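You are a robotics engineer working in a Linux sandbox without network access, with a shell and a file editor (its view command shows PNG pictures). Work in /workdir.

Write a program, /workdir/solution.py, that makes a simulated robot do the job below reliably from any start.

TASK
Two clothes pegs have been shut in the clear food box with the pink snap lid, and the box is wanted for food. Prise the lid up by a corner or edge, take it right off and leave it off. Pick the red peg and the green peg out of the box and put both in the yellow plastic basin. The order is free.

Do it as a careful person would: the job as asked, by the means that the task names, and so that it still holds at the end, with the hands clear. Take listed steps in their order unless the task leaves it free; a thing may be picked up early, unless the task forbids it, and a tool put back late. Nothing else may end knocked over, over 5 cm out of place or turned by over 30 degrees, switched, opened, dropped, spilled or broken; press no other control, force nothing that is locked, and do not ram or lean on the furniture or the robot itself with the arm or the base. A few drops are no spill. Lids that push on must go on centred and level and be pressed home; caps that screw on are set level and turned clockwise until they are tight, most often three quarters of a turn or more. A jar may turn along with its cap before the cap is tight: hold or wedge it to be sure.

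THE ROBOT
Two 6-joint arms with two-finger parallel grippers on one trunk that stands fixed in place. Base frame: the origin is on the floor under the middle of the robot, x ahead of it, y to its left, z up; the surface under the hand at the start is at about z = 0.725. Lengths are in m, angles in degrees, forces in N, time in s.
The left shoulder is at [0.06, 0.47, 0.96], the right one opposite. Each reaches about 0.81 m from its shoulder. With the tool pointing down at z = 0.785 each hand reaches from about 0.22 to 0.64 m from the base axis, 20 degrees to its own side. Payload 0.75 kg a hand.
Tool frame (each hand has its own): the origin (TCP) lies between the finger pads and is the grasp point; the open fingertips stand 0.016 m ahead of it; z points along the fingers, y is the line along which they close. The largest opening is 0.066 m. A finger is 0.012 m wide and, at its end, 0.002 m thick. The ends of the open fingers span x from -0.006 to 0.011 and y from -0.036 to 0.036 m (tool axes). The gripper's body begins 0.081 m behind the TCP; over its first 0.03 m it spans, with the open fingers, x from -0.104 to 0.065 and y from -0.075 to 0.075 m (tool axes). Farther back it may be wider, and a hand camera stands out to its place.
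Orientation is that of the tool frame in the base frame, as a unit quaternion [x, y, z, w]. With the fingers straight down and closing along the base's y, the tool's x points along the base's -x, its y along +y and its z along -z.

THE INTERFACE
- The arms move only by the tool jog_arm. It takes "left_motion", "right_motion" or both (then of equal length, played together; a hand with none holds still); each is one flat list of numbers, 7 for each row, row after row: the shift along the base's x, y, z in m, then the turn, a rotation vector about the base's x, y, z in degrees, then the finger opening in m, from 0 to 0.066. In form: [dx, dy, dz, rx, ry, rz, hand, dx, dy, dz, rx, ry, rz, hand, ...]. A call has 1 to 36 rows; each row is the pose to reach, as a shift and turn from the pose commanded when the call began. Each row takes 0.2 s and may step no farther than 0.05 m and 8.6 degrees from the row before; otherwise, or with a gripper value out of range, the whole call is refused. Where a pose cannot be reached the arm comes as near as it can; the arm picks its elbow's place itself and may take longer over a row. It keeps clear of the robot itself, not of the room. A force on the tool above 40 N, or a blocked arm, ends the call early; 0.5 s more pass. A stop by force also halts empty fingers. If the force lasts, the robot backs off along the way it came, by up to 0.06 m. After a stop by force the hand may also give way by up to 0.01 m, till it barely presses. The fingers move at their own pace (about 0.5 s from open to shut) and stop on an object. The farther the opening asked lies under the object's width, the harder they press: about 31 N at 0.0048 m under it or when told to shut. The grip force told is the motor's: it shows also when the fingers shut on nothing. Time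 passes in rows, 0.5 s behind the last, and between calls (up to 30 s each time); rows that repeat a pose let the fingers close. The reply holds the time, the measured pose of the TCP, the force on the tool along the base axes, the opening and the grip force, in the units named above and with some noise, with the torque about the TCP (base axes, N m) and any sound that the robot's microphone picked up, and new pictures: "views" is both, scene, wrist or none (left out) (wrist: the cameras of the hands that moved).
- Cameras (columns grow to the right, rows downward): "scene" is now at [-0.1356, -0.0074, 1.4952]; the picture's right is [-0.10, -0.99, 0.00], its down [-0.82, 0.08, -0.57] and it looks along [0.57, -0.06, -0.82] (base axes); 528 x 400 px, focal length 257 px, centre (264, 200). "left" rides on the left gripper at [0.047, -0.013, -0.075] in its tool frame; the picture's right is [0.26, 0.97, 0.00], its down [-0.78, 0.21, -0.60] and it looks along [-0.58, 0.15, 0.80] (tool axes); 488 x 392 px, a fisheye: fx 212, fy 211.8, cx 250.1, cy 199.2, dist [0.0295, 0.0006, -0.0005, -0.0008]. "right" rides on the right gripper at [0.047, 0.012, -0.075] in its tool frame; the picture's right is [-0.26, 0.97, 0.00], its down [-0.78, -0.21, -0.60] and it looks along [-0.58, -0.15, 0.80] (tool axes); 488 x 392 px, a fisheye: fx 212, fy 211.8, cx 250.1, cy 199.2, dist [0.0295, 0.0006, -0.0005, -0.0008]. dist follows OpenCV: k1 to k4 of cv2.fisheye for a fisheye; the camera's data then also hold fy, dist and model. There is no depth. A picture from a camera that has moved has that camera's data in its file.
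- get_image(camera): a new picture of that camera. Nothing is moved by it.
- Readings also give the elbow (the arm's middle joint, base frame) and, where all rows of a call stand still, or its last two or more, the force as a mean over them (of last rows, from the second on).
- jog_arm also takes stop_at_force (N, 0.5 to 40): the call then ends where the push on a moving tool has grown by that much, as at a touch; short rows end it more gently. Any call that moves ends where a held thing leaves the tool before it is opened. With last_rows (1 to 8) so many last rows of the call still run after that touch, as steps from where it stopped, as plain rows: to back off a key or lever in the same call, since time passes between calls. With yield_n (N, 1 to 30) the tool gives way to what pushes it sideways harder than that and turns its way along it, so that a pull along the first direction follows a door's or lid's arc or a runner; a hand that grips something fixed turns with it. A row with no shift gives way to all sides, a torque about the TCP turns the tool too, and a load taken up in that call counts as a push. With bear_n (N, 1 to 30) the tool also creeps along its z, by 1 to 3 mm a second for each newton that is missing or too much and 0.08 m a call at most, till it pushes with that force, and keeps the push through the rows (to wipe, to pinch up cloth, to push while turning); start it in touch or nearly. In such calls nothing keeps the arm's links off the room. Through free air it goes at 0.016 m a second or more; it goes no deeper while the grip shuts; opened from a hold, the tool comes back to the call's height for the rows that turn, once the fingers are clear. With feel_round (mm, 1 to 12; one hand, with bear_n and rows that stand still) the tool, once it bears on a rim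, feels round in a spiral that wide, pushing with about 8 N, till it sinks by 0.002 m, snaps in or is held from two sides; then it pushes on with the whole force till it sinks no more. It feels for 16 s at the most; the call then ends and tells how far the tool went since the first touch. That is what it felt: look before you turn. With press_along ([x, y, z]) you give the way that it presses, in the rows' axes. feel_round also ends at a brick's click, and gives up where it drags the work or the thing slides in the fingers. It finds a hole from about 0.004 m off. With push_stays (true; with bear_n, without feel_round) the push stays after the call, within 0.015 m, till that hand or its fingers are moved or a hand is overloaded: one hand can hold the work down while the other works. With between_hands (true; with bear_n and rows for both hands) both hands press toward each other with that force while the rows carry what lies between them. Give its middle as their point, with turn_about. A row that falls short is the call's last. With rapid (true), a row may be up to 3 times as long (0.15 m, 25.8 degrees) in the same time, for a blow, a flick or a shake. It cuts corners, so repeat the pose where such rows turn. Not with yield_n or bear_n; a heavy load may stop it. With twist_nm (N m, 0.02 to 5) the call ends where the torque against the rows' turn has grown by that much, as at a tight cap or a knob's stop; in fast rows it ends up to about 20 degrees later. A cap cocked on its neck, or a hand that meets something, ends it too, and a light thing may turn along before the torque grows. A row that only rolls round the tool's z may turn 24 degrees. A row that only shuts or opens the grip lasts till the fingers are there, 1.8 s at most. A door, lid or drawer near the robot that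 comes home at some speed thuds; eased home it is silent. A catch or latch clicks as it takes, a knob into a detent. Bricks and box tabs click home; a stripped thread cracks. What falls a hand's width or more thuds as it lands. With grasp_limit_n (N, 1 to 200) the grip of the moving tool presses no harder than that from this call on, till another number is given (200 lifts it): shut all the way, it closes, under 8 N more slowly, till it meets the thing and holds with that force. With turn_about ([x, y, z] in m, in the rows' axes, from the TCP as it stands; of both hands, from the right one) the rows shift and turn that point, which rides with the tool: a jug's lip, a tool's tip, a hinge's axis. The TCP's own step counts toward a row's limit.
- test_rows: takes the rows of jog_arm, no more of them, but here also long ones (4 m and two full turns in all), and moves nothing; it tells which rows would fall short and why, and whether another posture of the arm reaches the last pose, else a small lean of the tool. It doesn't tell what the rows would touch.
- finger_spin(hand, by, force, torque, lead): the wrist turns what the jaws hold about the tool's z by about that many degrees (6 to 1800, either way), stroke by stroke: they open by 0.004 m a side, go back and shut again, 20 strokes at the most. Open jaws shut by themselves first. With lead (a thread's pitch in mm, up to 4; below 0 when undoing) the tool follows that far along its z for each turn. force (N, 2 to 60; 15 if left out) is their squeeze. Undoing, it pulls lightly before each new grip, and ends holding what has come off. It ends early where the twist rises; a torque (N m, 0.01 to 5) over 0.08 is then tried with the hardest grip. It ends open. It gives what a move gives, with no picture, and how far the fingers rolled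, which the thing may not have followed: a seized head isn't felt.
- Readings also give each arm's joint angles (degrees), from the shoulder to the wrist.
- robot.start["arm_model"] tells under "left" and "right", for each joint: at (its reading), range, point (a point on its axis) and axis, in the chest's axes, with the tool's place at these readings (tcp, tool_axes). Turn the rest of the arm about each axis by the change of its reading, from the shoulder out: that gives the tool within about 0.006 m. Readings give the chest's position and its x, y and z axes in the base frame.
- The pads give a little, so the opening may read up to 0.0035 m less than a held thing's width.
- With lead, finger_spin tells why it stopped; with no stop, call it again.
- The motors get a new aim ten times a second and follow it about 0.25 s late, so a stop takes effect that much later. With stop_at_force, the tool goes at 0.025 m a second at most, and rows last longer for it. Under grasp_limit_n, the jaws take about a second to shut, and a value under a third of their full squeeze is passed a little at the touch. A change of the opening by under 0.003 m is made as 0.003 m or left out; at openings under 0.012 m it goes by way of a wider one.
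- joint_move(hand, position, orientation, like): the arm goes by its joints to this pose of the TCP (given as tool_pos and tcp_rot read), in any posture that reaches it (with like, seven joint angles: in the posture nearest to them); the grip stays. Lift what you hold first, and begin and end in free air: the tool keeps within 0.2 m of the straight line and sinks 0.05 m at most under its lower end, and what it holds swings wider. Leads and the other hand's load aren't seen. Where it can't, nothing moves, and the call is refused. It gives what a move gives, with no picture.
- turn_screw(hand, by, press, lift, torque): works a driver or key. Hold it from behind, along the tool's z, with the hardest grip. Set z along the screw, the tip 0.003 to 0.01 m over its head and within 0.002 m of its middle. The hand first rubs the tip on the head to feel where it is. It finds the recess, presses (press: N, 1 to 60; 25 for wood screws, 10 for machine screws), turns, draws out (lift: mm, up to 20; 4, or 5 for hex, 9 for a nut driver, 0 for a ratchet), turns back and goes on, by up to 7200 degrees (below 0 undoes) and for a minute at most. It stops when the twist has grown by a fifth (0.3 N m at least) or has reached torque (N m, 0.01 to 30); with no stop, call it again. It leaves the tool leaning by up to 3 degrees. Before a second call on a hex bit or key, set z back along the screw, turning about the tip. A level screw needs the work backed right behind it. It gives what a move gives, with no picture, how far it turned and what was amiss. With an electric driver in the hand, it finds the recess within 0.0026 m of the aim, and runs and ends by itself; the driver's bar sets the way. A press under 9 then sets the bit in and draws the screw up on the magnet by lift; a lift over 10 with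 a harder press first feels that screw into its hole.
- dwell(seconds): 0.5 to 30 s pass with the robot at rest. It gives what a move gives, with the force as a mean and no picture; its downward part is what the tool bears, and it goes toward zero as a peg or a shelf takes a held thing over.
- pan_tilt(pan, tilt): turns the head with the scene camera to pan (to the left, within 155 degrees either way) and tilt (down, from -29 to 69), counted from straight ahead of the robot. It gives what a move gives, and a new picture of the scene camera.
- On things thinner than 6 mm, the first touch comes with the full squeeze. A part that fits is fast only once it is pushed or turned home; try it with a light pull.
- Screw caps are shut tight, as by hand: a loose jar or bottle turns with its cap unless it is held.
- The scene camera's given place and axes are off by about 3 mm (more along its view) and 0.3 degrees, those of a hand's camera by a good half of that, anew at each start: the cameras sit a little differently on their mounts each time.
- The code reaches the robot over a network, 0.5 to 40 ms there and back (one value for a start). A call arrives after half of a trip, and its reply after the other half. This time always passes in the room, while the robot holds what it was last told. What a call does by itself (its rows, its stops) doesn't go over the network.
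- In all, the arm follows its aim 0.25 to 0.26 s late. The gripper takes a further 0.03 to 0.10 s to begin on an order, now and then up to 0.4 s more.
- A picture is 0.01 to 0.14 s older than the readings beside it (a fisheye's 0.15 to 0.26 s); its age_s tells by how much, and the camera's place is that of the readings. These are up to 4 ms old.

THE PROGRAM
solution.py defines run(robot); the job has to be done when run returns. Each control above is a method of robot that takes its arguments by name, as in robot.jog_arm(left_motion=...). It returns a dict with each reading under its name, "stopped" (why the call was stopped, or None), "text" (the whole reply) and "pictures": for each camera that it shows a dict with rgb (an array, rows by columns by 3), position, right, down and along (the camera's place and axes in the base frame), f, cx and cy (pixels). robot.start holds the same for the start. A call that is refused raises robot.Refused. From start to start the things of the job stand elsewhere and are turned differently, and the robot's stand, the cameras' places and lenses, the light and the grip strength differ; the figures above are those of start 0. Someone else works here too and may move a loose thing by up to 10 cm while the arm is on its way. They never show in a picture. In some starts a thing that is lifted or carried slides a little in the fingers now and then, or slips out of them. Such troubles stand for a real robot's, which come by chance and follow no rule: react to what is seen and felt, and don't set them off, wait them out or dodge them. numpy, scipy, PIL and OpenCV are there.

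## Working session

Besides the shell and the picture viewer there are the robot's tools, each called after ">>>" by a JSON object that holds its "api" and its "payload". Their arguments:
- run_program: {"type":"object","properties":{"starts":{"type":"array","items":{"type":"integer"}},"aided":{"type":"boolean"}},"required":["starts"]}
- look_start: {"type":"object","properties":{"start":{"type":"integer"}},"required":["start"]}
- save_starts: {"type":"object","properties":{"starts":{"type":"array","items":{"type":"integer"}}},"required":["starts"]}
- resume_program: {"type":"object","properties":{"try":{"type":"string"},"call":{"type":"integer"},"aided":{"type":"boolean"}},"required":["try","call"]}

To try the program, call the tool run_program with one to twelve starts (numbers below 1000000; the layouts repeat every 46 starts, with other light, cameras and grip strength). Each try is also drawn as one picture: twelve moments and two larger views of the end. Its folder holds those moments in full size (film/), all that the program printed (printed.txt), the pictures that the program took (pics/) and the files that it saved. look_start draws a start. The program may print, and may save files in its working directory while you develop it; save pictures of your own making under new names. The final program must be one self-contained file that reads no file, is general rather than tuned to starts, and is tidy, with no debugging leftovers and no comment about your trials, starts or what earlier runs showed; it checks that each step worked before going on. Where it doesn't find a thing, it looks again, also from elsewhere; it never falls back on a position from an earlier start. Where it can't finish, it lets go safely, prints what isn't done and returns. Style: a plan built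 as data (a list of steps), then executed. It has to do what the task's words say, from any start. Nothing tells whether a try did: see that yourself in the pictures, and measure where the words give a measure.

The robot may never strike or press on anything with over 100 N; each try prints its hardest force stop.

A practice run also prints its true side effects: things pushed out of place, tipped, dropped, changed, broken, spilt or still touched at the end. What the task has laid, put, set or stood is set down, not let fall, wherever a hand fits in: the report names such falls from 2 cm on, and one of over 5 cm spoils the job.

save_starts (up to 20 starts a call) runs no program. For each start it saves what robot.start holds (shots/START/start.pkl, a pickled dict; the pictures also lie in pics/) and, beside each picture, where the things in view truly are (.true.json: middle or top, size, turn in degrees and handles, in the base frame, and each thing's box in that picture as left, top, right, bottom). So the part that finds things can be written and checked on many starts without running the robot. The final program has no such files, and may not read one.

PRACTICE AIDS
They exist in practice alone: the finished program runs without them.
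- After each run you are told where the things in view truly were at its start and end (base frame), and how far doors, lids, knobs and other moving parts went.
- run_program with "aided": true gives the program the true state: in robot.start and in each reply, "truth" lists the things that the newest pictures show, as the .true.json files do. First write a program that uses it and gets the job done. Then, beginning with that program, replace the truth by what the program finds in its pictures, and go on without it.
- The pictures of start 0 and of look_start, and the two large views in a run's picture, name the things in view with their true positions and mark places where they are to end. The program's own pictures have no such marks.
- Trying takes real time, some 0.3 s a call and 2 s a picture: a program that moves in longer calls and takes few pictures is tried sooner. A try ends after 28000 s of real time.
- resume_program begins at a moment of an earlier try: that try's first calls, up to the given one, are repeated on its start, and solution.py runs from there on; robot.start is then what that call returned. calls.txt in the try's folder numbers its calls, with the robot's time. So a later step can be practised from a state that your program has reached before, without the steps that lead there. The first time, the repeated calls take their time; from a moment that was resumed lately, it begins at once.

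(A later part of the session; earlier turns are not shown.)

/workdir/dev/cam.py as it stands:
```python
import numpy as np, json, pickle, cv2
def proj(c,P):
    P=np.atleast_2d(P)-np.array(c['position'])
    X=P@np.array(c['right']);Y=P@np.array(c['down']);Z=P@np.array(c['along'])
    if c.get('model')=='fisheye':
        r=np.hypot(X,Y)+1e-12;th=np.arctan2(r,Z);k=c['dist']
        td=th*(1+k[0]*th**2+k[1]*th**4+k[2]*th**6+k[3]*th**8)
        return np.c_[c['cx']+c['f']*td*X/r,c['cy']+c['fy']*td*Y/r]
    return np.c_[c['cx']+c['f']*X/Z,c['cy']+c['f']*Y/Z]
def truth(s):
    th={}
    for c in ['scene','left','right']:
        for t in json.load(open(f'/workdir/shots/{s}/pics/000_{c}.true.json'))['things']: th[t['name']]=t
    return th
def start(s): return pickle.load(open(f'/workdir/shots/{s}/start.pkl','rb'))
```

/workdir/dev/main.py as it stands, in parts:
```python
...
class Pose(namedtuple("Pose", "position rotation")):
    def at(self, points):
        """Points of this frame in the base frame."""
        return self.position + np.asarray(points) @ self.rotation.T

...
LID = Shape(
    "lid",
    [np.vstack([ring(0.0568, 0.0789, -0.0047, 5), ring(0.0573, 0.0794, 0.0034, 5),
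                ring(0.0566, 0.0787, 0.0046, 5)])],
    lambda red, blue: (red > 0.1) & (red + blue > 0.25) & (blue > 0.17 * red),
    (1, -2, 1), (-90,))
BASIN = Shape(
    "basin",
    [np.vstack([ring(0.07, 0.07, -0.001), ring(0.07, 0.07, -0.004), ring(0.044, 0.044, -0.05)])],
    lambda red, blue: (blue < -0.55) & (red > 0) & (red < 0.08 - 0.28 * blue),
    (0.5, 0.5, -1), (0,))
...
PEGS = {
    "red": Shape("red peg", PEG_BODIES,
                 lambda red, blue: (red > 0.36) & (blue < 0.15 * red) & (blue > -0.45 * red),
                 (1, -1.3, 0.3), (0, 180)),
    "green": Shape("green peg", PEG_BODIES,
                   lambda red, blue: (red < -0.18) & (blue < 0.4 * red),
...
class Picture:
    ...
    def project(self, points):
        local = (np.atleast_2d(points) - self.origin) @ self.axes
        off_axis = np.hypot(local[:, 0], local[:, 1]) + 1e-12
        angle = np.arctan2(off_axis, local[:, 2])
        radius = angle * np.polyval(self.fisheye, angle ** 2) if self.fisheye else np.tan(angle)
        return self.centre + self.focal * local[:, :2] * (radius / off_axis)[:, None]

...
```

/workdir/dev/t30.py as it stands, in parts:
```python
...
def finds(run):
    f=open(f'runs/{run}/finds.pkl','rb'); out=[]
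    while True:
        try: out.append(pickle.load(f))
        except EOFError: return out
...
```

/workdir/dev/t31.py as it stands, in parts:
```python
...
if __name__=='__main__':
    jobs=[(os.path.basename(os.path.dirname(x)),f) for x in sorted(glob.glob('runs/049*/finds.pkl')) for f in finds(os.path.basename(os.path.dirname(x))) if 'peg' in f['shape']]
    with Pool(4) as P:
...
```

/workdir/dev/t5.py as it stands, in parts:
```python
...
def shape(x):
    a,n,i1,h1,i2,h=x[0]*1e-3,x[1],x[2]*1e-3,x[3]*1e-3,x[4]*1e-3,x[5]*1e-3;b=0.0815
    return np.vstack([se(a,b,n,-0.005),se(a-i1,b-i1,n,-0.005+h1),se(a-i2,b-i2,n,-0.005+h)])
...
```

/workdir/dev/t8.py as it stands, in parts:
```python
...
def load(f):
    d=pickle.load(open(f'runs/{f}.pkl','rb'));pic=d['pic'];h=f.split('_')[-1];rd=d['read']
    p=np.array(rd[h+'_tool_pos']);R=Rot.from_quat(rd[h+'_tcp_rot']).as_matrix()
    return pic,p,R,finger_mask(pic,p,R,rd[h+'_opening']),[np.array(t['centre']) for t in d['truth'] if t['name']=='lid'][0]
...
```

```bash
cd /workdir && sed -n 1,125p runs/084_start260/log.txt | cut -c1-200
```

```text
[2.0] swing<travel l JM -> [318, 569, 967] F [15, 5, 4] 0.0659 q [-21, -12, 118, 0, 76, -21]  
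[3.0] travel<park l [-2, 1, 10] -> [316, 571, 977] F [15, 4, 4] 0.0659 q   
[5.2] swing<travel r JM -> [318, -570, 968] F [13, -4, 4] 0.0659 q [-21, -12, 118, 0, 76, -21]  
[6.1] travel<park r [-1, 0, 11] -> [317, -570, 978] F [10, -4, 2] 0.0659 q   
  PIC #1 scene box [400, 73, 789] 90 0 | basin [375, -177, 751] 11 0
   FIND #1 basin ([374, -169, 780], [-9.6, 2.4, 170.0], 'moved', [-126, -169, 4]) 0.1
   FIND #1 lid ([402, 79, 817], [0.5, -1.4, 0.9], 'moved', [-98, 79, 1]) 0.0
[10.6] swing<travel l JM -> [393, 222, 940] F [1, -2, 9] 0.0659 q [19, 4, 146, -46, -54, -37]  
[12.3] travel<begin l [-2, -1, -50] -> [390, 220, 891] F [5, -1, 8] 0.0085 q   
[15.2] swing<travel r JM -> [372, -26, 930] F [-8, -10, 3] 0.0659 q [44, 17, 108, 78, 29, 152]  
[16.2] travel<begin r [-1, 1, -24] -> [376, -22, 913] F [4, 2, 5] 0.0659 q   
[17.1] look<see_lid r [0, 0, 0] -> [375, -22, 912] F [3, 1, 5] 0.0659 q   
  PIC #2 right box [400, 73, 789] 90 0 | basin [375, -177, 751] 11 0 | lid [400, 73, 816] 90 0 | peg [601, 267, 730] 90 0
   FIND #2 lid ([403, 79, 831], [3.8, 3.8, -0.3], 'moved', [1, 0, 14]) 0.0
[18.4] prise_lid<<module> r [28, 19, -48] -> [396, -5, 857] F [-11, -9, 5] 0.0659 q   
[19.3] prise_lid<<module> r [2, 1, 5] -> [399, -3, 860] F [-12, -9, 5] 0.0659 q   
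[20.3] look<see_lid r [0, 0, 0] -> [399, -3, 860] F [-11, -8, 6] 0.0659 q   
  PIC #3 right box [400, 73, 789] 90 0 | basin [375, -177, 751] 11 0 | lid [400, 73, 816] 90 0 | peg [601, 267, 730] 90 0
   FIND #3 lid ([410, 77, 834], [4.2, 3.3, -0.6], 'moved', [7, -2, 3]) 0.1
[21.7] prise_lid<<module> r [1, 15, -36] -> [400, 10, 826] F [-10, -12, 6] 0.0659 q   
[23.0] prise_lid<<module> r [2, 14, 3] -> [405, 23, 828] F [-10, -13, 5] 0.0659 q   
[23.9] look<see_lid l [0, 0, 0] -> [388, 220, 889] F [1, 0, 7] 0.0085 q   
  PIC #4 left box [400, 74, 789] 90 0 | peg [391, 68, 769] 90 0 | basin [375, -177, 751] 11 0 | peg [416, 89, 769] 90 0 | lid [400, 74, 816] 90 0 | peg [601, 267, 730] 90 0
   FIND #4 lid ([380, 67, 813], [0.9, -2.5, -3.7], 'moved', [-23, -12, -4]) 0.1
[25.8] prise_lid<<module> l [4, -44, -26] -> [387, 178, 861] F [-8, 5, 10] 0.0085 q   
[26.8] look<see_lid l [0, 0, 0] -> [387, 177, 861] F [-8, 5, 10] 0.0085 q   
  PIC #5 left box [400, 75, 789] 90 0 | peg [391, 69, 769] 90 0 | basin [375, -177, 751] 11 0 | peg [416, 89, 769] 90 0 | lid [400, 75, 816] 90 0 | peg [601, 267, 730] 90 0
   FIND #5 lid ([381, 67, 815], [0.9, -2.8, -4.2], 'moved', [1, 0, 2]) 0.0
[28.8] prise_lid<<module> l [7, -15, -64] -> [394, 163, 796] F [-6, 5, 11] 0.0085 q   
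[29.9] prise_lid<<module> l [-1, -19, 1] -> [394, 145, 799] F [-7, 6, 10] 0.0085 q   
[31.5] jog_both<clamp_box l [-1, -3, 6] -> [392, 142, 799] F [-6, 5, 2] 0.0085 q   
[31.5] jog_both<clamp_box r [-4, 3, 3] -> [404, 26, 828] F [-5, -8, 4] 0.0659 q   
[33.1] jog_both<clamp_box l [-3, -5, 2] -> [394, 142, 799] F [-5, 9, 3] 0.0085 q   
[33.1] jog_both<clamp_box r [-7, 6, 5] -> [402, 26, 828] F [2, -7, 1] 0.0659 q   
[34.7] jog_both<clamp_box l [-4, -7, 3] -> [394, 141, 799] F [-7, 17, 0] 0.0081 q   
[34.7] jog_both<clamp_box r [-6, 6, 5] -> [401, 26, 827] F [1, -13, -2] 0.0659 q   
[36.2] jog_both<clamp_box l [-6, -8, 2] -> [396, 141, 799] F [0, 25, 0] 0.0081 q   
[36.2] jog_both<clamp_box r [-7, 6, 4] -> [402, 26, 827] F [8, -18, 0] 0.0659 q   
  CLAMP 27 [[0.0, 25.0, -0.0], [8.0, -18.0, 0.0]]
[37.6] grip<prise_lid l [0, 0, 0] -> [396, 141, 799] F [-3, 21, 0] 0.0218 q   
[39.1] grip<prise_lid l [0, 0, 0] -> [396, 141, 799] F [-1, 23, 0] 0.0314 q  pop 
[40.5] grip<prise_lid l [0, 0, 0] -> [397, 142, 800] F [-5, 26, 2] 0.0385 q   
[42.1] jog_both<prise_lid l [15, 23, -13] -> [395, 142, 800] F [-4, 1, 7] 0.0392 q   
[42.1] jog_both<prise_lid r [23, -21, -17] -> [403, 25, 828] F [-4, -3, 2] 0.0659 q   
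[43.3] slide<prise_lid r [3, -17, 14] -> [406, 9, 827] F [11, 13, -8] 0.0659 q   
[44.8] grip<prise_lid l [0, 0, 0] -> [395, 142, 799] F [-3, 2, 7] 0.0089 q   
[46.4] slide<prise_lid l [3, 31, 13] -> [396, 173, 799] F [7, -6, -15] 0.0089 q   
[47.9] prise_lid<<module> r [-5, -43, 27] -> [402, -31, 856] F [11, 11, -8] 0.0659 q   
[49.7] travel<park l [0, 0, 142] -> [398, 172, 941] F [6, -3, -11] 0.0089 q   
[52.9] swing<travel l JM -> [314, 569, 962] F [3, 0, -9] 0.0089 q [-21, -12, 119, 0, 75, -21]  
[53.9] travel<park l [2, 1, 15] -> [317, 571, 977] F [0, -1, -10] 0.0089 q   
[55.2] travel<park r [3, 2, 86] -> [403, -33, 938] F [-3, -2, -8] 0.0659 q   
[58.2] swing<travel r JM -> [319, -569, 968] F [13, -3, 1] 0.0659 q [-21, -12, 118, 0, 75, -21]  
[59.1] travel<park r [-3, -1, 10] -> [317, -570, 978] F [12, -4, 1] 0.0659 q   
  PIC #6 scene box [397, 75, 789] 92 0 | peg [383, 76, 769] 96 0 | basin [375, -177, 751] 11 0 | peg [404, 102, 769] 92 0
   FIND #6 basin ([374, -169, 780], [-9.7, 2.4, 170.4], 'moved', [-126, -169, 4]) 0.1
   FIND #6 lid ([398, 75, 818], [1.0, -3.9, 4.1], 'moved', [-102, 75, 2]) 0.1
[63.0] swing<travel l JM -> [384, 204, 943] F [4, 1, 5] 0.0089 q [10, 16, 130, 96, 73, 120]  
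[64.1] travel<begin l [4, -1, -61] -> [385, 204, 880] F [-9, 1, 7] 0.0318 q   
[65.1] look<see_lid l [0, 0, 0] -> [385, 203, 879] F [-9, 2, 8] 0.0318 q   
  PIC #7 left box [397, 75, 789] 92 0 | peg [383, 76, 769] 96 0 | basin [375, -177, 751] 11 0 | peg [404, 102, 769] 92 0 | lid [393, 69, 821] 95 4 | peg [601, 267, 730] 90 0
   FIND #7 lid ([378, 57, 802], [3.9, -6.0, 2.3], 'moved', [-20, -18, -16]) 0.1
[66.9] lift_lid<remove_lid l [-13, -48, -68] -> [371, 157, 811] F [-9, 4, 9] 0.0318 q   
[67.9] lift_lid<remove_lid l [5, -2, 11] -> [374, 156, 809] F [-6, 3, -8] 0.0318 q   
[68.8] lift_lid<remove_lid l [-2, 1, 3] -> [375, 156, 812] F [4, 0, -14] 0.0318 q   
[69.8] look<see_lid l [0, 0, 0] -> [375, 155, 812] F [4, -1, -13] 0.0318 q   
  PIC #8 left box [397, 75, 789] 92 0 | peg [383, 76, 769] 96 0 | basin [375, -177, 751] 11 0 | peg [404, 102, 769] 92 0 | lid [393, 69, 821] 95 4 | peg [601, 267, 730] 90 0
   FIND #8 lid ([371, 66, 809], [5.2, -5.5, -3.0], 'moved', [-7, 9, 8]) 0.0
[71.4] lift_lid<remove_lid l [4, -21, 11] -> [373, 137, 820] F [-4, 4, -11] 0.0318 q   
[73.0] grip<lift_lid l [0, 0, 0] -> [373, 136, 820] F [-3, 2, -10] 0.0 q   
[74.5] grip<lift_lid l [0, 0, 0] -> [374, 135, 822] F [-4, 1, -7] 0.0318 q   
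take the lid off: the fingers did not get the loose lid
[76.1] regroup<<module> l [1, 49, 14] -> [379, 182, 837] F [12, -4, -13] 0.0318 q   
[77.6] travel<park l [0, 0, 105] -> [379, 182, 942] F [1, 1, -8] 0.0318 q   
[80.2] swing<travel l JM -> [314, 568, 962] F [2, -1, -10] 0.0318 q [-21, -12, 119, 0, 75, -21]  
[81.2] travel<park l [2, 2, 16] -> [317, 571, 977] F [1, 0, -11] 0.0318 q   
  PIC #9 scene box [396, 65, 789] 92 0 | peg [383, 66, 769] 96 0 | basin [375, -177, 751] 11 0 | peg [404, 93, 769] 93 0
   FIND #9 basin ([374, -169, 780], [-9.5, 2.2, 168.0], 'moved', [-126, -169, 4]) 0.1
   FIND #9 lid ([398, 63, 818], [0.7, -3.8, 4.3], 'moved', [-102, 63, 2]) 0.1
[85.0] swing<travel l JM -> [385, 193, 944] F [4, 1, 6] 0.0318 q [12, 16, 129, 98, 72, 120]  
[86.2] travel<begin l [3, -1, -62] -> [385, 193, 878] F [-11, 4, 7] 0.0318 q   
[87.1] look<see_lid l [0, 0, 0] -> [386, 193, 877] F [-10, 3, 8] 0.0318 q   
  PIC #10 left box [396, 65, 789] 92 0 | peg [383, 66, 769] 96 0 | basin [375, -177, 751] 11 0 | peg [404, 93, 769] 93 0 | lid [393, 57, 820] 96 4 | peg [601, 267, 730] 90 0
   FIND #10 lid ([377, 46, 802], [4.1, -6.0, 3.0], 'moved', [-21, -18, -16]) 0.0
[89.0] lift_lid<remove_lid l [-13, -49, -65] -> [369, 145, 814] F [-9, 5, 9] 0.0318 q   
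[89.9] look<see_lid l [0, 0, 0] -> [370, 144, 813] F [-8, 5, 9] 0.0318 q   
  PIC #11 left box [396, 65, 789] 92 0 | peg [383, 66, 769] 96 0 | basin [375, -177, 751] 11 0 | peg [404, 93, 769] 93 0 | lid [393, 57, 820] 96 4 | peg [601, 267, 730] 90 0
   FIND #11 lid ([371, 53, 810], [5.3, -5.6, -1.8], 'moved', [-6, 8, 8]) 0.1
[91.6] lift_lid<remove_lid l [7, -23, 21] -> [371, 124, 817] F [-5, 4, -10] 0.0318 q   
[92.5] lift_lid<remove_lid l [1, 0, 3] -> [372, 124, 819] F [-4, 2, -10] 0.0318 q   
[94.1] grip<lift_lid l [0, 0, 0] -> [373, 123, 821] F [-2, 0, -10] 0.0 q   
[95.6] grip<lift_lid l [0, 0, 0] -> [373, 123, 821] F [0, 1, -11] 0.0318 q   
take the lid off: the fingers did not get the loose lid
[97.2] regroup<<module> l [1, 50, 14] -> [378, 168, 839] F [11, -5, -13] 0.0318 q   
[98.5] travel<park l [0, 0, 106] -> [377, 169, 943] F [0, 0, -10] 0.0318 q   
[101.1] swing<travel l JM -> [314, 567, 962] F [0, 0, -11] 0.0318 q [-21, -12, 119, 0, 75, -21]  
[102.1] travel<park l [2, 2, 15] -> [317, 571, 976] F [1, 0, -9] 0.0318 q   
  PIC #12 scene box [397, 54, 789] 92 0 | peg [384, 55, 769] 96 0 | basin [375, -177, 751] 11 0 | peg [405, 82, 769] 93 0
   FIND #12 basin ([374, -168, 780], [-9.7, 2.2, 168.9], 'moved', [-126, -168, 4]) 0.1
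   FIND #12 lid ([398, 52, 818], [0.8, -4.1, 4.0], 'moved', [-102, 52, 2]) 0.1
[106.0] swing<travel l JM -> [385, 181, 944] F [4, 1, 6] 0.0318 q [14, 17, 128, 100, 70, 120]  
[107.2] travel<begin l [3, -1, -62] -> [384, 180, 878] F [-8, 3, 7] 0.0318 q   
[108.1] look<see_lid l [0, 0, 0] -> [385, 180, 877] F [-7, 3, 8] 0.0318 q   
  PIC #13 left box [397, 54, 789] 92 0 | peg [384, 55, 769] 96 0 | basin [375, -177, 751] 11 0 | peg [405, 82, 769] 93 0 | lid [393, 45, 820] 96 4 | peg [601, 267, 730] 90 0
   FIND #13 lid ([377, 31, 801], [3.9, -6.1, 3.1], 'moved', [-21, -20, -17]) 0.1
[110.0] lift_lid<remove_lid l [-14, -51, -66] -> [370, 131, 812] F [-9, 6, 9] 0.0318 q   
[110.9] look<see_lid l [0, 0, 0] -> [370, 131, 811] F [-9, 4, 10] 0.0318 q   
  PIC #14 left box [397, 54, 789] 92 0 | peg [384, 55, 769] 96 0 | basin [375, -177, 751] 11 0 | peg [405, 82, 769] 93 0 | lid [393, 45, 820] 96 4 | peg [601, 267, 730] 90 0
   FIND #14 lid ([372, 42, 810], [4.9, -5.6, -1.2], 'moved', [-5, 11, 9]) 0.1
[112.6] lift_lid<remove_lid l [8, -21, 24] -> [373, 113, 817] F [-4, 3, -9] 0.0318 q   
[113.5] lift_lid<remove_lid l [0, 0, 3] -> [372, 112, 821] F [-4, 3, -10] 0.0318 q   
[115.1] grip<lift_lid l [0, 0, 0] -> [372, 111, 822] F [-2, 2, -11] 0.0 q   
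[116.6] grip<lift_lid l [0, 0, 0] -> [373, 111, 823] F [-2, 1, -7] 0.0318 q   
take the lid off: the fingers did not get the loose lid
[118.2] regroup<<module> l [0, 50, 14] -> [377, 158, 840] F [11, -5, -13] 0.0318 q   
[119.5] travel<park l [0, 0, 106] -> [378, 157, 943] F [6, -1, -8] 0.0318 q   
[122.1] swing<travel l JM -> [314, 568, 962] F [2, 0, -10] 0.0318 q [-21, -12, 119, 0, 75, -21]  
[123.0] travel<park l [2, 2, 15] -> [317, 570, 976] F [2, 0, -10] 0.0318 q   
  PIC #15 scene box [398, 42, 789] 93 0 | peg [384, 43, 769] 97 0 | basin [375, -177, 751] 11 0 | peg [405, 70, 769] 93 0
   FIND #15 basin ([374, -167, 780], [-9.5, 1.4, 160.3], 'moved', [-126, -167, 4]) 0.1
   FIND #15 lid ([398, 39, 818], [0.6, -3.8, 5.1], 'moved', [-102, 39, 2]) 0.1
[127.0] swing<travel l JM -> [383, 168, 943] F [4, 0, 6] 0.0318 q [17, 17, 129, 103, 69, 119]  
[128.2] travel<begin l [3, -1, -62] -> [382, 167, 878] F [-7, 2, 8] 0.0318 q   
[129.2] look<see_lid l [0, 0, 0] -> [382, 167, 877] F [-9, 2, 7] 0.0318 q   
  PIC #16 left box [398, 42, 789] 93 0 | peg [384, 43, 769] 97 0 | basin [375, -177, 751] 11 0 | peg [405, 70, 769] 93 0 | lid [394, 32, 820] 96 4 | peg [601, 267, 730] 90 0
```

```bash
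cd /workdir && cat dev/show.py; ls runs/084_start260 | head -50; ls runs/084_start260/film; ls dev/*.py | tr '\n' ' '
```

```text
import sys,numpy as np
from PIL import Image,ImageDraw
# usage: show.py out scale cols file[:l,t,r,b] ...
out,S,cols=sys.argv[1],float(sys.argv[2]),int(sys.argv[3]); ims=[]
import pickle
for a in sys.argv[4:]:
    f,*c=a.split(':')
    im=Image.fromarray(pickle.load(open(f,'rb'))['pic']['rgb']) if f.endswith('.pkl') else Image.open(f).convert('RGB')
    if c: im=im.crop([int(v) for v in c[0].split(',')])
    im=im.resize((int(im.width*S),int(im.height*S)),Image.BICUBIC)
    ImageDraw.Draw(im).text((3,3),'/'.join(f.split('/')[-3:]),fill=(0,255,0))
    ims.append(im)
w=max(i.width for i in ims);h=max(i.height for i in ims)
M=Image.new('RGB',(w*cols,h*((len(ims)+cols-1)//cols)))
for k,i in enumerate(ims): M.paste(i,(k%cols*w,k//cols*h))
M.save(out)
calls.txt
film
film.png
finds.pkl
log.txt
p01.pkl
p02.pkl
p03.pkl
p04.pkl
p05.pkl
p06.pkl
p07.pkl
p08.pkl
p09.pkl
p10.pkl
p11.pkl
p12.pkl
p13.pkl
p14.pkl
p15.pkl
p16.pkl
p17.pkl
p18.pkl
p19.pkl
p20.pkl
p21.pkl
p22.pkl
p23.pkl
pics
printed.txt
solution.py
00_0s.png
01_12s.png
02_30s.png
03_48s.png
04_60s.png
05_80s.png
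06_94s.png
07_110s.png
08_124s.png
09_146s.png
10_170s.png
11_191s.png
dev/cam.py dev/col.py dev/e1.py dev/e10.py dev/e11.py dev/e12.py dev/e13.py dev/e2.py dev/e3.py dev/e4.py dev/e5.py dev/e6.py dev/e7.py dev/e8.py dev/e9.py dev/f1.py dev/f10.py dev/f2.py dev/f3.py dev/f4.py dev/f5.py dev/f6.py dev/f7.py dev/f8.py dev/f9.py dev/fing.py dev/g0.py dev/g1.py dev/g2.py dev/g3.py dev/h0.py dev/h1.py dev/h10.py dev/h11.py dev/h12.py dev/h13.py dev/h14.py dev/h15.py dev/h16.py dev/h17.py dev/h18.py dev/h2.py dev/h3.py dev/h4.py dev/h5.py dev/h6.py dev/h7.py dev/h8.py dev/h9.py dev/kin0.py dev/lib0.py dev/main.py dev/main_v1.py dev/main_v2.py dev/main_v3.py dev/main_v4.py dev/main_v5.py dev/main_v6.py dev/main_v7.py dev/main_v8.py dev/mont.py dev/ov.py dev/show.py dev/sm.py dev/sm2.py dev/summ.py dev/t1.py dev/t10.py dev/t11.py dev/t12.py dev/t13.py dev/t14.py dev/t15.py dev/t16.py dev/t17.py dev/t18.py dev/t19.py dev/t2.py dev/t20.py dev/t21.py dev/t22.py dev/t23.py dev/t24.py dev/t25.py dev/t26.py dev/t3.py dev/t30.py dev/t31.py dev/t32.py dev/t33.py dev/t34.py dev/t35.py dev/t36.py dev/t37.py dev/t38.py dev/t39.py dev/t4.py dev/t40.py dev/t41.py dev/t5.py dev/t6.py dev/t7.py dev/t8.py dev/t9.py dev/tips.py dev/tri.py dev/vis0.py dev/wrap.py dev/x0.py 
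```

```bash
cd /workdir && cat dev/ov.py; cat > dev/ov2.py <<'E'
# overlay of the fitted shapes of a run: ov2.py rundir out scale cols n n n
import sys,pickle,numpy as np,cv2
sys.path.insert(0,'dev')
from main import *
d,out,S,cols=sys.argv[1],sys.argv[2],float(sys.argv[3]),int(sys.argv[4])
F=[]
with open(d+'/finds.pkl','rb') as f:
    while True:
        try: F.append(pickle.load(f))
        except EOFError: break
SH={s.name:s for s in (LID,BASIN,*PEGS.values())}
ims=[]
for a in sys.argv[5:]:
    n,*c=a.split(':'); n=int(n)
    P=pickle.load(open(f'{d}/p{n:02d}.pkl','rb')); pic=Picture(P['pic'],P['gains'])
    im=cv2.resize(P['pic']['rgb'],None,fx=S,fy=S,interpolation=cv2.INTER_CUBIC)[...,::-1].copy()
    for f in F:
        if f['n']!=n: continue
        for pose,col in ((f['guess'],(255,128,0)),(f['pose'],(0,255,0))):
            if pose is None: continue
            for b in SH[f['shape']].bodies:
                h=cv2.convexHull(((pic.project(Pose(*pose).at(b))+0.5)*S).astype(np.int32))
                cv2.polylines(im,[h],True,col,1)
    if c:
        l,t,r,b=[int(int(v)*S) for v in c[0].split(',')]; im=im[t:b,l:r].copy()
    cv2.putText(im,str(n),(5,20),0,0.7,(0,255,255),2); ims.append(im)
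w=max(i.shape[1] for i in ims);h=max(i.shape[0] for i in ims)
M=np.zeros((h*((len(ims)+cols-1)//cols),w*cols,3),np.uint8)
for k,i in enumerate(ims): M[k//cols*h:k//cols*h+i.shape[0],k%cols*w:k%cols*w+i.shape[1]]=i
cv2.imwrite(out,M)
E
python3 dev/ov2.py runs/084_start260 /tmp/a.png 1.5 2 7 8 11 6:150,130,400,330
```

```text
import sys; sys.path.insert(0,'dev')
from cam import *
from PIL import Image
rows=[]
for s in [0,3,13,30]:
    d=start(s);t=truth(s);L=t['lid']['centre']
    row=[]
    for c in ['scene','left','right']:
        p=d['pictures'][c];S=3
        im=cv2.resize(p['rgb'],None,fx=S,fy=S,interpolation=cv2.INTER_CUBIC)
        u=np.linspace(-1,1,20)
        a,b=0.058,0.0815
        pts=np.vstack([np.c_[a*u,b+0*u],np.c_[a+0*u,-b*u],np.c_[-a*u,-b+0*u],np.c_[-a+0*u,b*u]])
        P=np.c_[pts+L[:2],np.full(len(pts),0.821)]
        q=(proj(p,P)+.5)*S
        for x,y in q: cv2.circle(im,(int(x),int(y)),1,(0,255,0),-1)
        m=q.mean(0).astype(int)
        im=cv2.copyMakeBorder(im,300,300,300,300,0)
        if c=='scene':
            row.append(cv2.resize(im[m[1]+300-90:m[1]+300+90,m[0]+300-120:m[0]+300+120],(480,360),interpolation=cv2.INTER_CUBIC))
        else: row.append(im[m[1]+300-180:m[1]+300+180,m[0]+300-240:m[0]+300+240])
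    rows.append(np.hstack(row))
Image.fromarray(np.vstack(rows)).save('dev/o.png')
```

View /tmp/a.png

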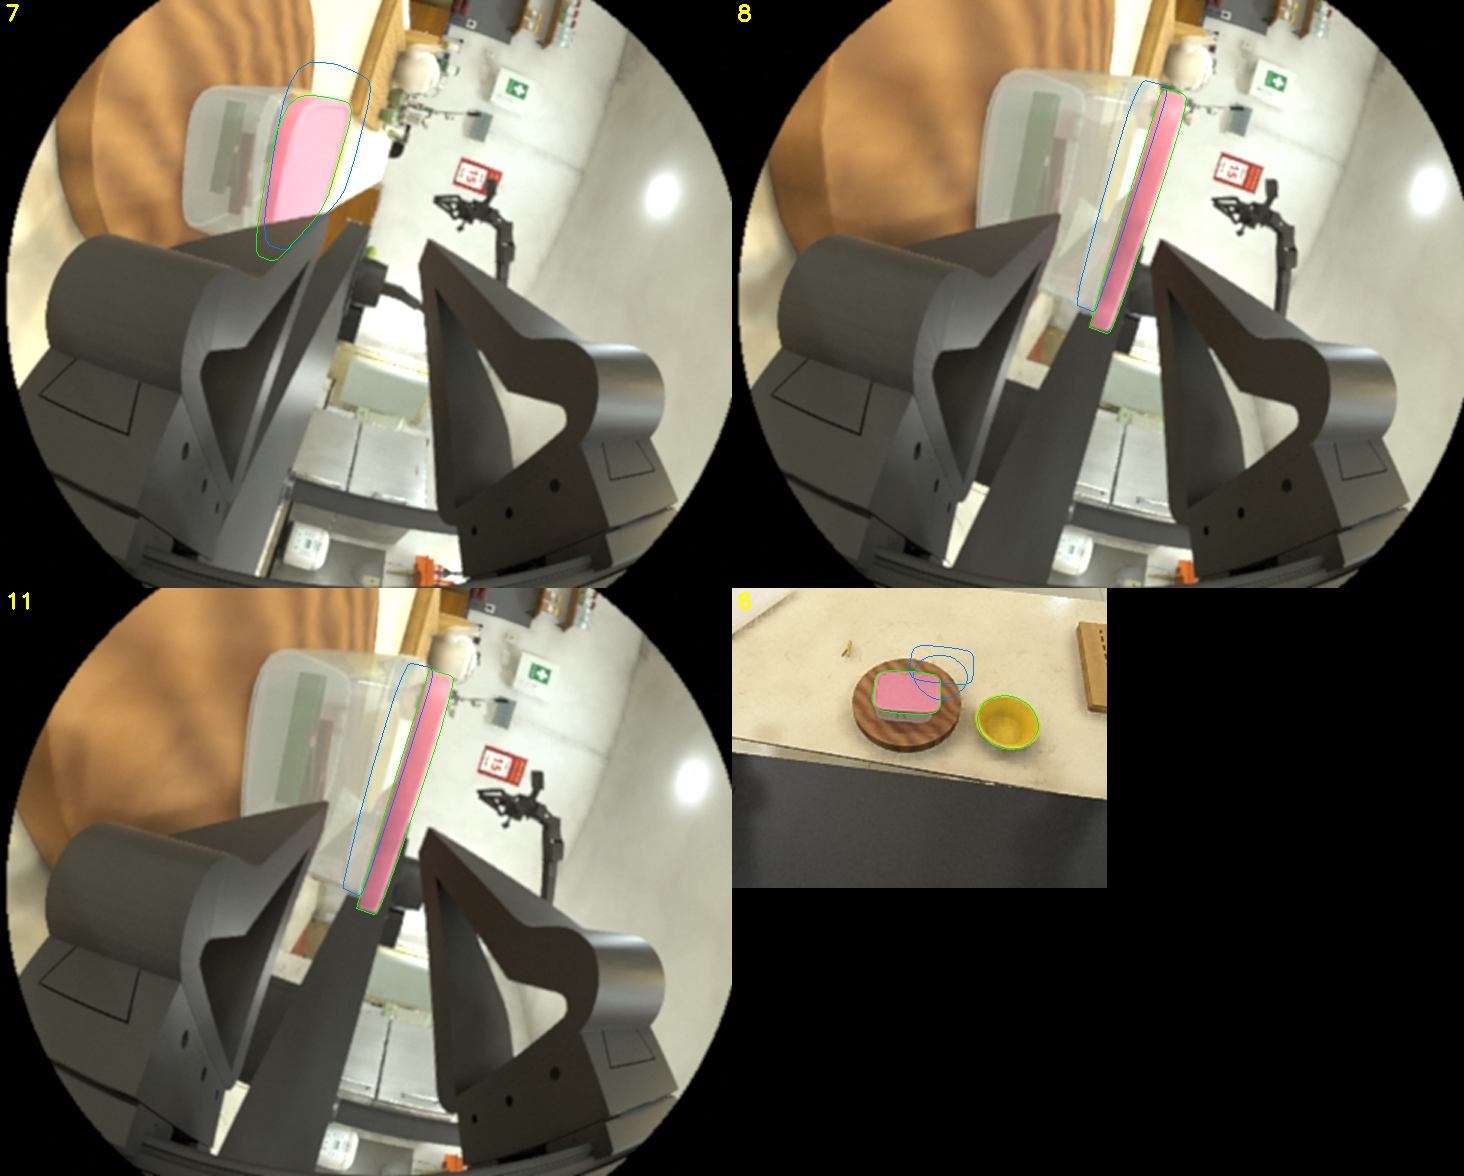

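```bash
cd /workdir && python3 dev/ov2.py runs/084_start253 /tmp/a.png 2.2 3 11:120,40,360,260 12:120,40,360,260 17:120,40,360,260 25:120,40,360,260 26:120,40,360,260 28:170,110,410,330; sed -n 91,108p runs/084_start253/log.txt | cut -c1-150; sed -n 226,330p runs/084_start253/log.txt | grep -v "FIND.*\(basin\|lid\)" | cut -c1-130
```

```text
[104.8] swing<travel l JM -> [534, 117, 921] F [-17, 14, -3] 0.0257 q [40, 33, 70, -11, 54, 46]  
[105.9] travel<go_over l [0, -2, -48] -> [538, 112, 879] F [3, -4, 6] 0.0257 q   
[106.8] look<pick_peg l [0, 0, 0] -> [537, 112, 878] F [2, -2, 6] 0.0257 q   
  PIC #10 left box [584, 96, 789] 90 0 | peg [575, 90, 769] 90 0 | basin [651, -167, 751] 65 0 | peg [600, 110, 769] 89 0 | lid [464, 312, 730] 91 0 |
   FIND #10 green peg ([603, 122, 759], [0.1, 0.6, 0.1], 'moved', [15, 27, -13]) 0.4
   FIND #10 red peg ([584, 101, 751], [-0.2, 0.3, 0.5], 'moved', [-19, -21, -8]) 0.3
[109.3] pick_peg<move_peg l [47, 23, -52] -> [579, 136, 822] F [-17, 12, 3] 0.0257 q   
[110.2] pick_peg<move_peg l [2, -2, 1] -> [583, 134, 823] F [-18, 13, 2] 0.0257 q   
[111.2] look<pick_peg l [0, 0, 0] -> [583, 134, 823] F [-18, 13, 1] 0.0257 q   
  PIC #11 left box [584, 96, 789] 90 0 | peg [575, 90, 769] 90 0 | basin [651, -167, 751] 65 0 | peg [600, 110, 769] 89 0 | lid [464, 312, 730] 91 0 |
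   FIND #11 green peg ([602, 121, 762], [-0.2, 1.1, 0.4], 'moved', [-1, -1, 3]) 0.1
   FIND #11 red peg ([586, 97, 752], [-0.4, -0.4, 0.9], 'moved', [2, -4, 1]) 0.6
[113.5] pick_peg<move_peg l [19, -9, -45] -> [602, 123, 783] F [-18, 12, 8] 0.0255 q   
[114.4] pick_peg<move_peg l [-1, 1, -4] -> [602, 123, 782] F [-19, 12, 9] 0.0255 q   
[115.3] pick_peg<move_peg l [-2, 2, -4] -> [603, 123, 782] F [2, -2, 9] 0.0255 q   
[116.2] look<pick_peg l [0, 0, 0] -> [603, 124, 782] F [0, -2, 10] 0.0255 q   
  PIC #12 left box [583, 96, 790] 90 1 | peg [575, 91, 771] 89 1 | basin [651, -167, 751] 65 0 | peg [599, 110, 771] 89 1 | lid [464, 312, 730] 91 0 |
   FIND #12 green peg None 0.6
[234.0] travel<park r [-3, 1, 10] -> [317, -569, 977] F [13, -4, 3] 0.0236 q   
[235.9] swing<travel l JM -> [534, 117, 921] F [-17, 14, -1] 0.024 q [40, 33, 69, -11, 55, 46]  
[237.1] travel<go_over l [1, -2, -49] -> [539, 112, 879] F [4, -3, 6] 0.0269 q   
[238.0] look<pick_peg l [0, 0, 0] -> [538, 111, 878] F [4, -2, 6] 0.0269 q   
  PIC #24 left box [577, 109, 789] 90 0 | peg [569, 101, 769] 89 0 | basin [649, -167, 751] 65 0 | peg [646, -160, 734] 90 0 | lid
   FIND #24 red peg ([576, 112, 752], [0.0, 0.3, 0.2], 'moved', [-13, 17, -20]) 0.5
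   FIND #24 green peg None 0.0
[240.2] pick_peg<move_peg l [18, 11, -56] -> [550, 124, 817] F [-18, 14, 0] 0.0269 q   
[241.2] pick_peg<move_peg l [3, -1, 3] -> [553, 123, 820] F [-18, 14, 2] 0.0269 q   
[242.1] look<pick_peg l [0, 0, 0] -> [554, 123, 820] F [-18, 13, 2] 0.0269 q   
  PIC #25 left box [577, 109, 789] 90 0 | peg [569, 101, 769] 89 0 | basin [649, -167, 751] 65 0 | peg [646, -160, 734] 90 0 | lid
   FIND #25 red peg ([580, 110, 752], [-0.1, -0.1, 0.3], 'moved', [4, -2, 0]) 0.3
   FIND #25 green peg None 0.0
[243.9] pick_peg<move_peg l [25, -8, -50] -> [578, 117, 770] F [-20, 14, 4] 0.0269 q   
[244.8] pick_peg<move_peg l [-1, -4, 0] -> [578, 114, 769] F [-16, 13, 5] 0.0269 q   
[245.8] look<pick_peg l [0, 0, 0] -> [579, 114, 769] F [-15, 12, 4] 0.0269 q   
  PIC #26 left box [577, 111, 789] 92 0 | peg [569, 103, 769] 91 0 | basin [649, -167, 751] 65 0 | peg [646, -160, 734] 90 0 | lid
   FIND #26 red peg None 0.1
put the red peg in the basin: the left hand does not see the red peg where it was
[247.4] regroup<<module> l [-18, 5, 62] -> [561, 117, 809] F [20, -14, -7] 0.0269 q   
[249.0] travel<park l [2, -2, 126] -> [563, 115, 929] F [-1, 2, -10] 0.0269 q   
[250.9] swing<travel l JM -> [319, 570, 967] F [15, 4, 1] 0.0269 q [-21, -12, 118, 0, 75, -21]  
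[251.9] travel<park l [-3, -1, 10] -> [315, 570, 977] F [13, 3, 0] 0.0269 q   
  PIC #27 scene box [576, 111, 789] 93 0 | peg [568, 103, 769] 92 0 | basin [649, -167, 751] 65 0 | peg [646, -160, 734] 90 0 | li
  PIC #28 scene box [576, 111, 789] 93 0 | peg [568, 103, 769] 92 0 | basin [649, -167, 751] 65 0 | peg [646, -160, 734] 90 0 | li
  PIC #29 scene box [576, 111, 789] 93 0 | peg [568, 103, 769] 92 0 | basin [649, -167, 751] 65 0 | peg [646, -160, 734] 90 0 | li
  PIC #30 scene box [576, 111, 789] 93 0 | peg [568, 103, 769] 92 0 | basin [649, -167, 751] 65 0 | peg [646, -160, 734] 90 0 | li
  PIC #31 scene box [576, 111, 789] 93 0 | peg [568, 103, 769] 92 0 | basin [649, -167, 751] 65 0 | peg [646, -160, 734] 90 0 | li
[260.2] swing<travel r JM -> [583, -192, 920] F [-17, -11, -1] 0.0236 q [31, 30, 77, -14, 44, 39]  
[261.6] travel<go_over r [1, 2, -86] -> [587, -187, 843] F [5, 3, 6] 0.0656 q   
[262.5] look<see_basin r [0, 0, 0] -> [587, -188, 841] F [5, 4, 6] 0.0656 q   
  PIC #32 right box [576, 111, 789] 93 0 | peg [568, 103, 769] 92 0 | basin [649, -167, 751] 65 0 | peg [646, -160, 734] 90 0 | li
[264.0] travel<go_over r [2, 1, 114] -> [587, -187, 926] F [-3, -2, -10] 0.0257 q   
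[264.8] swing<travel r JM -> [589, -187, 922] F [-19, -11, -3] 0.0257 q [31, 30, 75, -13, 44, 38]  
[266.1] travel<go_over r [0, -1, -96] -> [590, -187, 832] F [5, 4, 6] 0.0257 q   
[267.0] look<pick_peg r [0, 0, 0] -> [590, -188, 831] F [2, 2, 5] 0.0257 q   
  PIC #33 right box [576, 111, 789] 93 0 | peg [568, 103, 769] 92 0 | basin [649, -167, 751] 65 0 | peg [646, -160, 734] 90 0 | li
   FIND #33 red peg None 0.0
put the red peg in the basin: the right hand does not see the red peg where it was
[268.6] regroup<<module> r [-26, -5, 59] -> [566, -195, 870] F [17, 11, -4] 0.0257 q   
[269.7] travel<park r [3, 2, 66] -> [567, -193, 928] F [-2, -1, -9] 0.0257 q   
[271.5] swing<travel r JM -> [320, -570, 968] F [13, -4, 2] 0.0257 q [-21, -12, 118, 0, 75, -21]  
[272.4] travel<park r [-4, 1, 9] -> [316, -571, 976] F [12, -4, 1] 0.0257 q   
  PIC #34 scene box [576, 111, 789] 93 0 | peg [568, 103, 769] 92 0 | basin [649, -167, 751] 65 0 | peg [646, -160, 734] 90 0 | li
  PIC #35 scene box [576, 111, 789] 93 0 | peg [568, 103, 769] 92 0 | basin [649, -167, 751] 65 0 | peg [646, -160, 734] 90 0 | li
  PIC #36 scene box [576, 111, 789] 93 0 | peg [568, 103, 769] 92 0 | basin [649, -167, 751] 65 0 | peg [646, -160, 734] 90 0 | li
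  PIC #37 scene box [576, 111, 789] 93 0 | peg [568, 103, 769] 92 0 | basin [649, -167, 751] 65 0 | peg [646, -160, 734] 90 0 | li
  PIC #38 scene box [576, 111, 789] 93 0 | peg [568, 103, 769] 92 0 | basin [649, -167, 751] 65 0 | peg [646, -160, 734] 90 0 | li
[281.1] swing<travel l JM -> [530, 131, 921] F [-16, 14, -1] 0.0269 q [39, 32, 70, -9, 58, 42]  
[282.2] travel<go_over l [1, -2, -64] -> [535, 125, 865] F [5, -2, 6] 0.0269 q   
[283.1] look<pick_peg l [0, 0, 0] -> [535, 125, 864] F [3, -2, 6] 0.0269 q   
  PIC #39 left box [576, 111, 789] 93 0 | peg [568, 103, 769] 92 0 | basin [649, -167, 751] 65 0 | peg [646, -160, 734] 90 0 | lid
   FIND #39 red peg ([577, 113, 751], [-0.1, 0.3, 3.4], 'moved', [-4, 3, -1]) 0.2
   FIND #39 green peg None 0.0
[284.9] pick_peg<move_peg l [22, -1, -42] -> [551, 124, 816] F [-18, 13, 3] 0.0269 q   
[285.9] pick_peg<move_peg l [4, -3, 22] -> [554, 124, 817] F [-6, 5, -6] 0.0269 q   
[286.8] pick_peg<move_peg l [-3, 1, 0] -> [554, 123, 818] F [17, -12, -7] 0.0269 q   
[287.7] look<pick_peg l [0, 0, 0] -> [554, 123, 818] F [16, -12, -6] 0.0269 q   
  PIC #40 left box [576, 111, 789] 93 0 | peg [568, 103, 769] 92 0 | basin [649, -167, 751] 65 0 | peg [646, -160, 734] 90 0 | lid
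   FIND #40 red peg ([580, 113, 752], [-0.0, -0.1, 3.4], 'moved', [3, 0, 1]) 0.4
   FIND #40 green peg None 0.0
[289.7] pick_peg<move_peg l [22, -3, -65] -> [575, 120, 776] F [-18, 13, 5] 0.0269 q   
[290.7] pick_peg<move_peg l [1, -4, -6] -> [578, 118, 768] F [-20, 16, 4] 0.027 q   
[291.6] pick_peg<move_peg l [-1, -2, 3] -> [577, 117, 768] F [-20, 16, 3] 0.0269 q   
[292.6] look<pick_peg l [0, 0, 0] -> [577, 117, 768] F [-20, 16, 3] 0.0269 q   
  PIC #41 left box [578, 114, 789] 97 0 | peg [571, 105, 769] 96 0 | basin [649, -167, 751] 65 0 | peg [646, -160, 734] 90 0 | lid
   FIND #41 red peg None 0.1
put the red peg in the basin: the left hand does not see the red peg where it was
[294.2] regroup<<module> l [-17, 3, 62] -> [560, 119, 809] F [20, -14, -7] 0.0269 q   
[295.7] travel<park l [2, -2, 126] -> [562, 118, 928] F [-2, 2, -9] 0.0269 q   
[297.7] swing<travel l JM -> [319, 570, 968] F [14, 5, 1] 0.0269 q [-21, -12, 118, 0, 75, -21]  
[298.6] travel<park l [-3, 0, 10] -> [316, 570, 977] F [15, 4, 3] 0.0269 q   
  PIC #42 scene box [576, 114, 789] 98 0 | peg [569, 105, 769] 98 0 | basin [649, -167, 751] 65 0 | peg [646, -160, 734] 90 0 | li
  PIC #43 scene box [576, 114, 789] 98 0 | peg [569, 105, 769] 98 0 | basin [649, -167, 751] 65 0 | peg [646, -160, 734] 90 0 | li
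  PIC #44 scene box [576, 114, 789] 98 0 | peg [569, 105, 769] 98 0 | basin [649, -167, 751] 65 0 | peg [646, -160, 734] 90 0 | li
  PIC #45 scene box [576, 114, 789] 98 0 | peg [569, 105, 769] 98 0 | basin [649, -167, 751] 65 0 | peg [646, -160, 734] 90 0 | li
  PIC #46 scene box [576, 114, 789] 98 0 | peg [569, 105, 769] 98 0 | basin [649, -167, 751] 65 0 | peg [646, -160, 734] 90 0 | li
[307.2] swing<travel r JM -> [581, -192, 920] F [-16, -10, -1] 0.0257 q [31, 29, 78, -14, 44, 39]  
[308.6] travel<go_over r [1, 2, -85] -> [587, -187, 842] F [5, 3, 6] 0.0656 q   
[309.5] look<see_basin r [0, 0, 0] -> [587, -187, 841] F [4, 3, 6] 0.0656 q   
  PIC #47 right box [576, 114, 789] 98 0 | peg [569, 105, 769] 98 0 | basin [649, -167, 751] 65 0 | peg [646, -160, 734] 90 0 | li
[310.9] travel<go_over r [2, 1, 114] -> [587, -187, 926] F [-3, -2, -9] 0.0257 q   
[311.8] swing<travel r JM -> [587, -188, 921] F [-20, -12, -4] 0.0257 q [31, 30, 76, -13, 44, 38]  
[313.1] travel<go_over r [1, -1, -94] -> [589, -187, 833] F [6, 4, 6] 0.0257 q   
[314.0] look<pick_peg r [0, 0, 0] -> [589, -187, 832] F [4, 3, 6] 0.0257 q   
  PIC #48 right box [576, 114, 789] 98 0 | peg [569, 105, 769] 98 0 | basin [649, -167, 751] 65 0 | peg [646, -160, 734] 90 0 | li
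   FIND #48 red peg None 0.0
put the red peg in the basin: the right hand does not see the red peg where it was
[315.6] regroup<<module> r [-26, -3, 61] -> [565, -192, 873] F [17, 10, -4] 0.0257 q   
[316.7] travel<park r [2, 1, 63] -> [565, -191, 930] F [-3, -2, -9] 0.0257 q   
[318.5] swing<travel r JM -> [320, -570, 968] F [13, -4, 2] 0.0257 q [-21, -12, 118, 0, 75, -21]  
[319.4] travel<park r [-3, 1, 9] -> [317, -570, 977] F [13, -4, 1] 0.0257 q   
  PIC #49 scene box [576, 114, 789] 98 0 | peg [569, 105, 769] 98 0 | basin [649, -167, 751] 65 0 | peg [646, -160, 734] 90 0 | li
  PIC #50 scene box [576, 114, 789] 98 0 | peg [569, 105, 769] 98 0 | basin [649, -167, 751] 65 0 | peg [646, -160, 734] 90 0 | li
  PIC #51 scene box [576, 114, 789] 98 0 | peg [569, 105, 769] 98 0 | basin [649, -167, 751] 65 0 | peg [646, -160, 734] 90 0 | li
```

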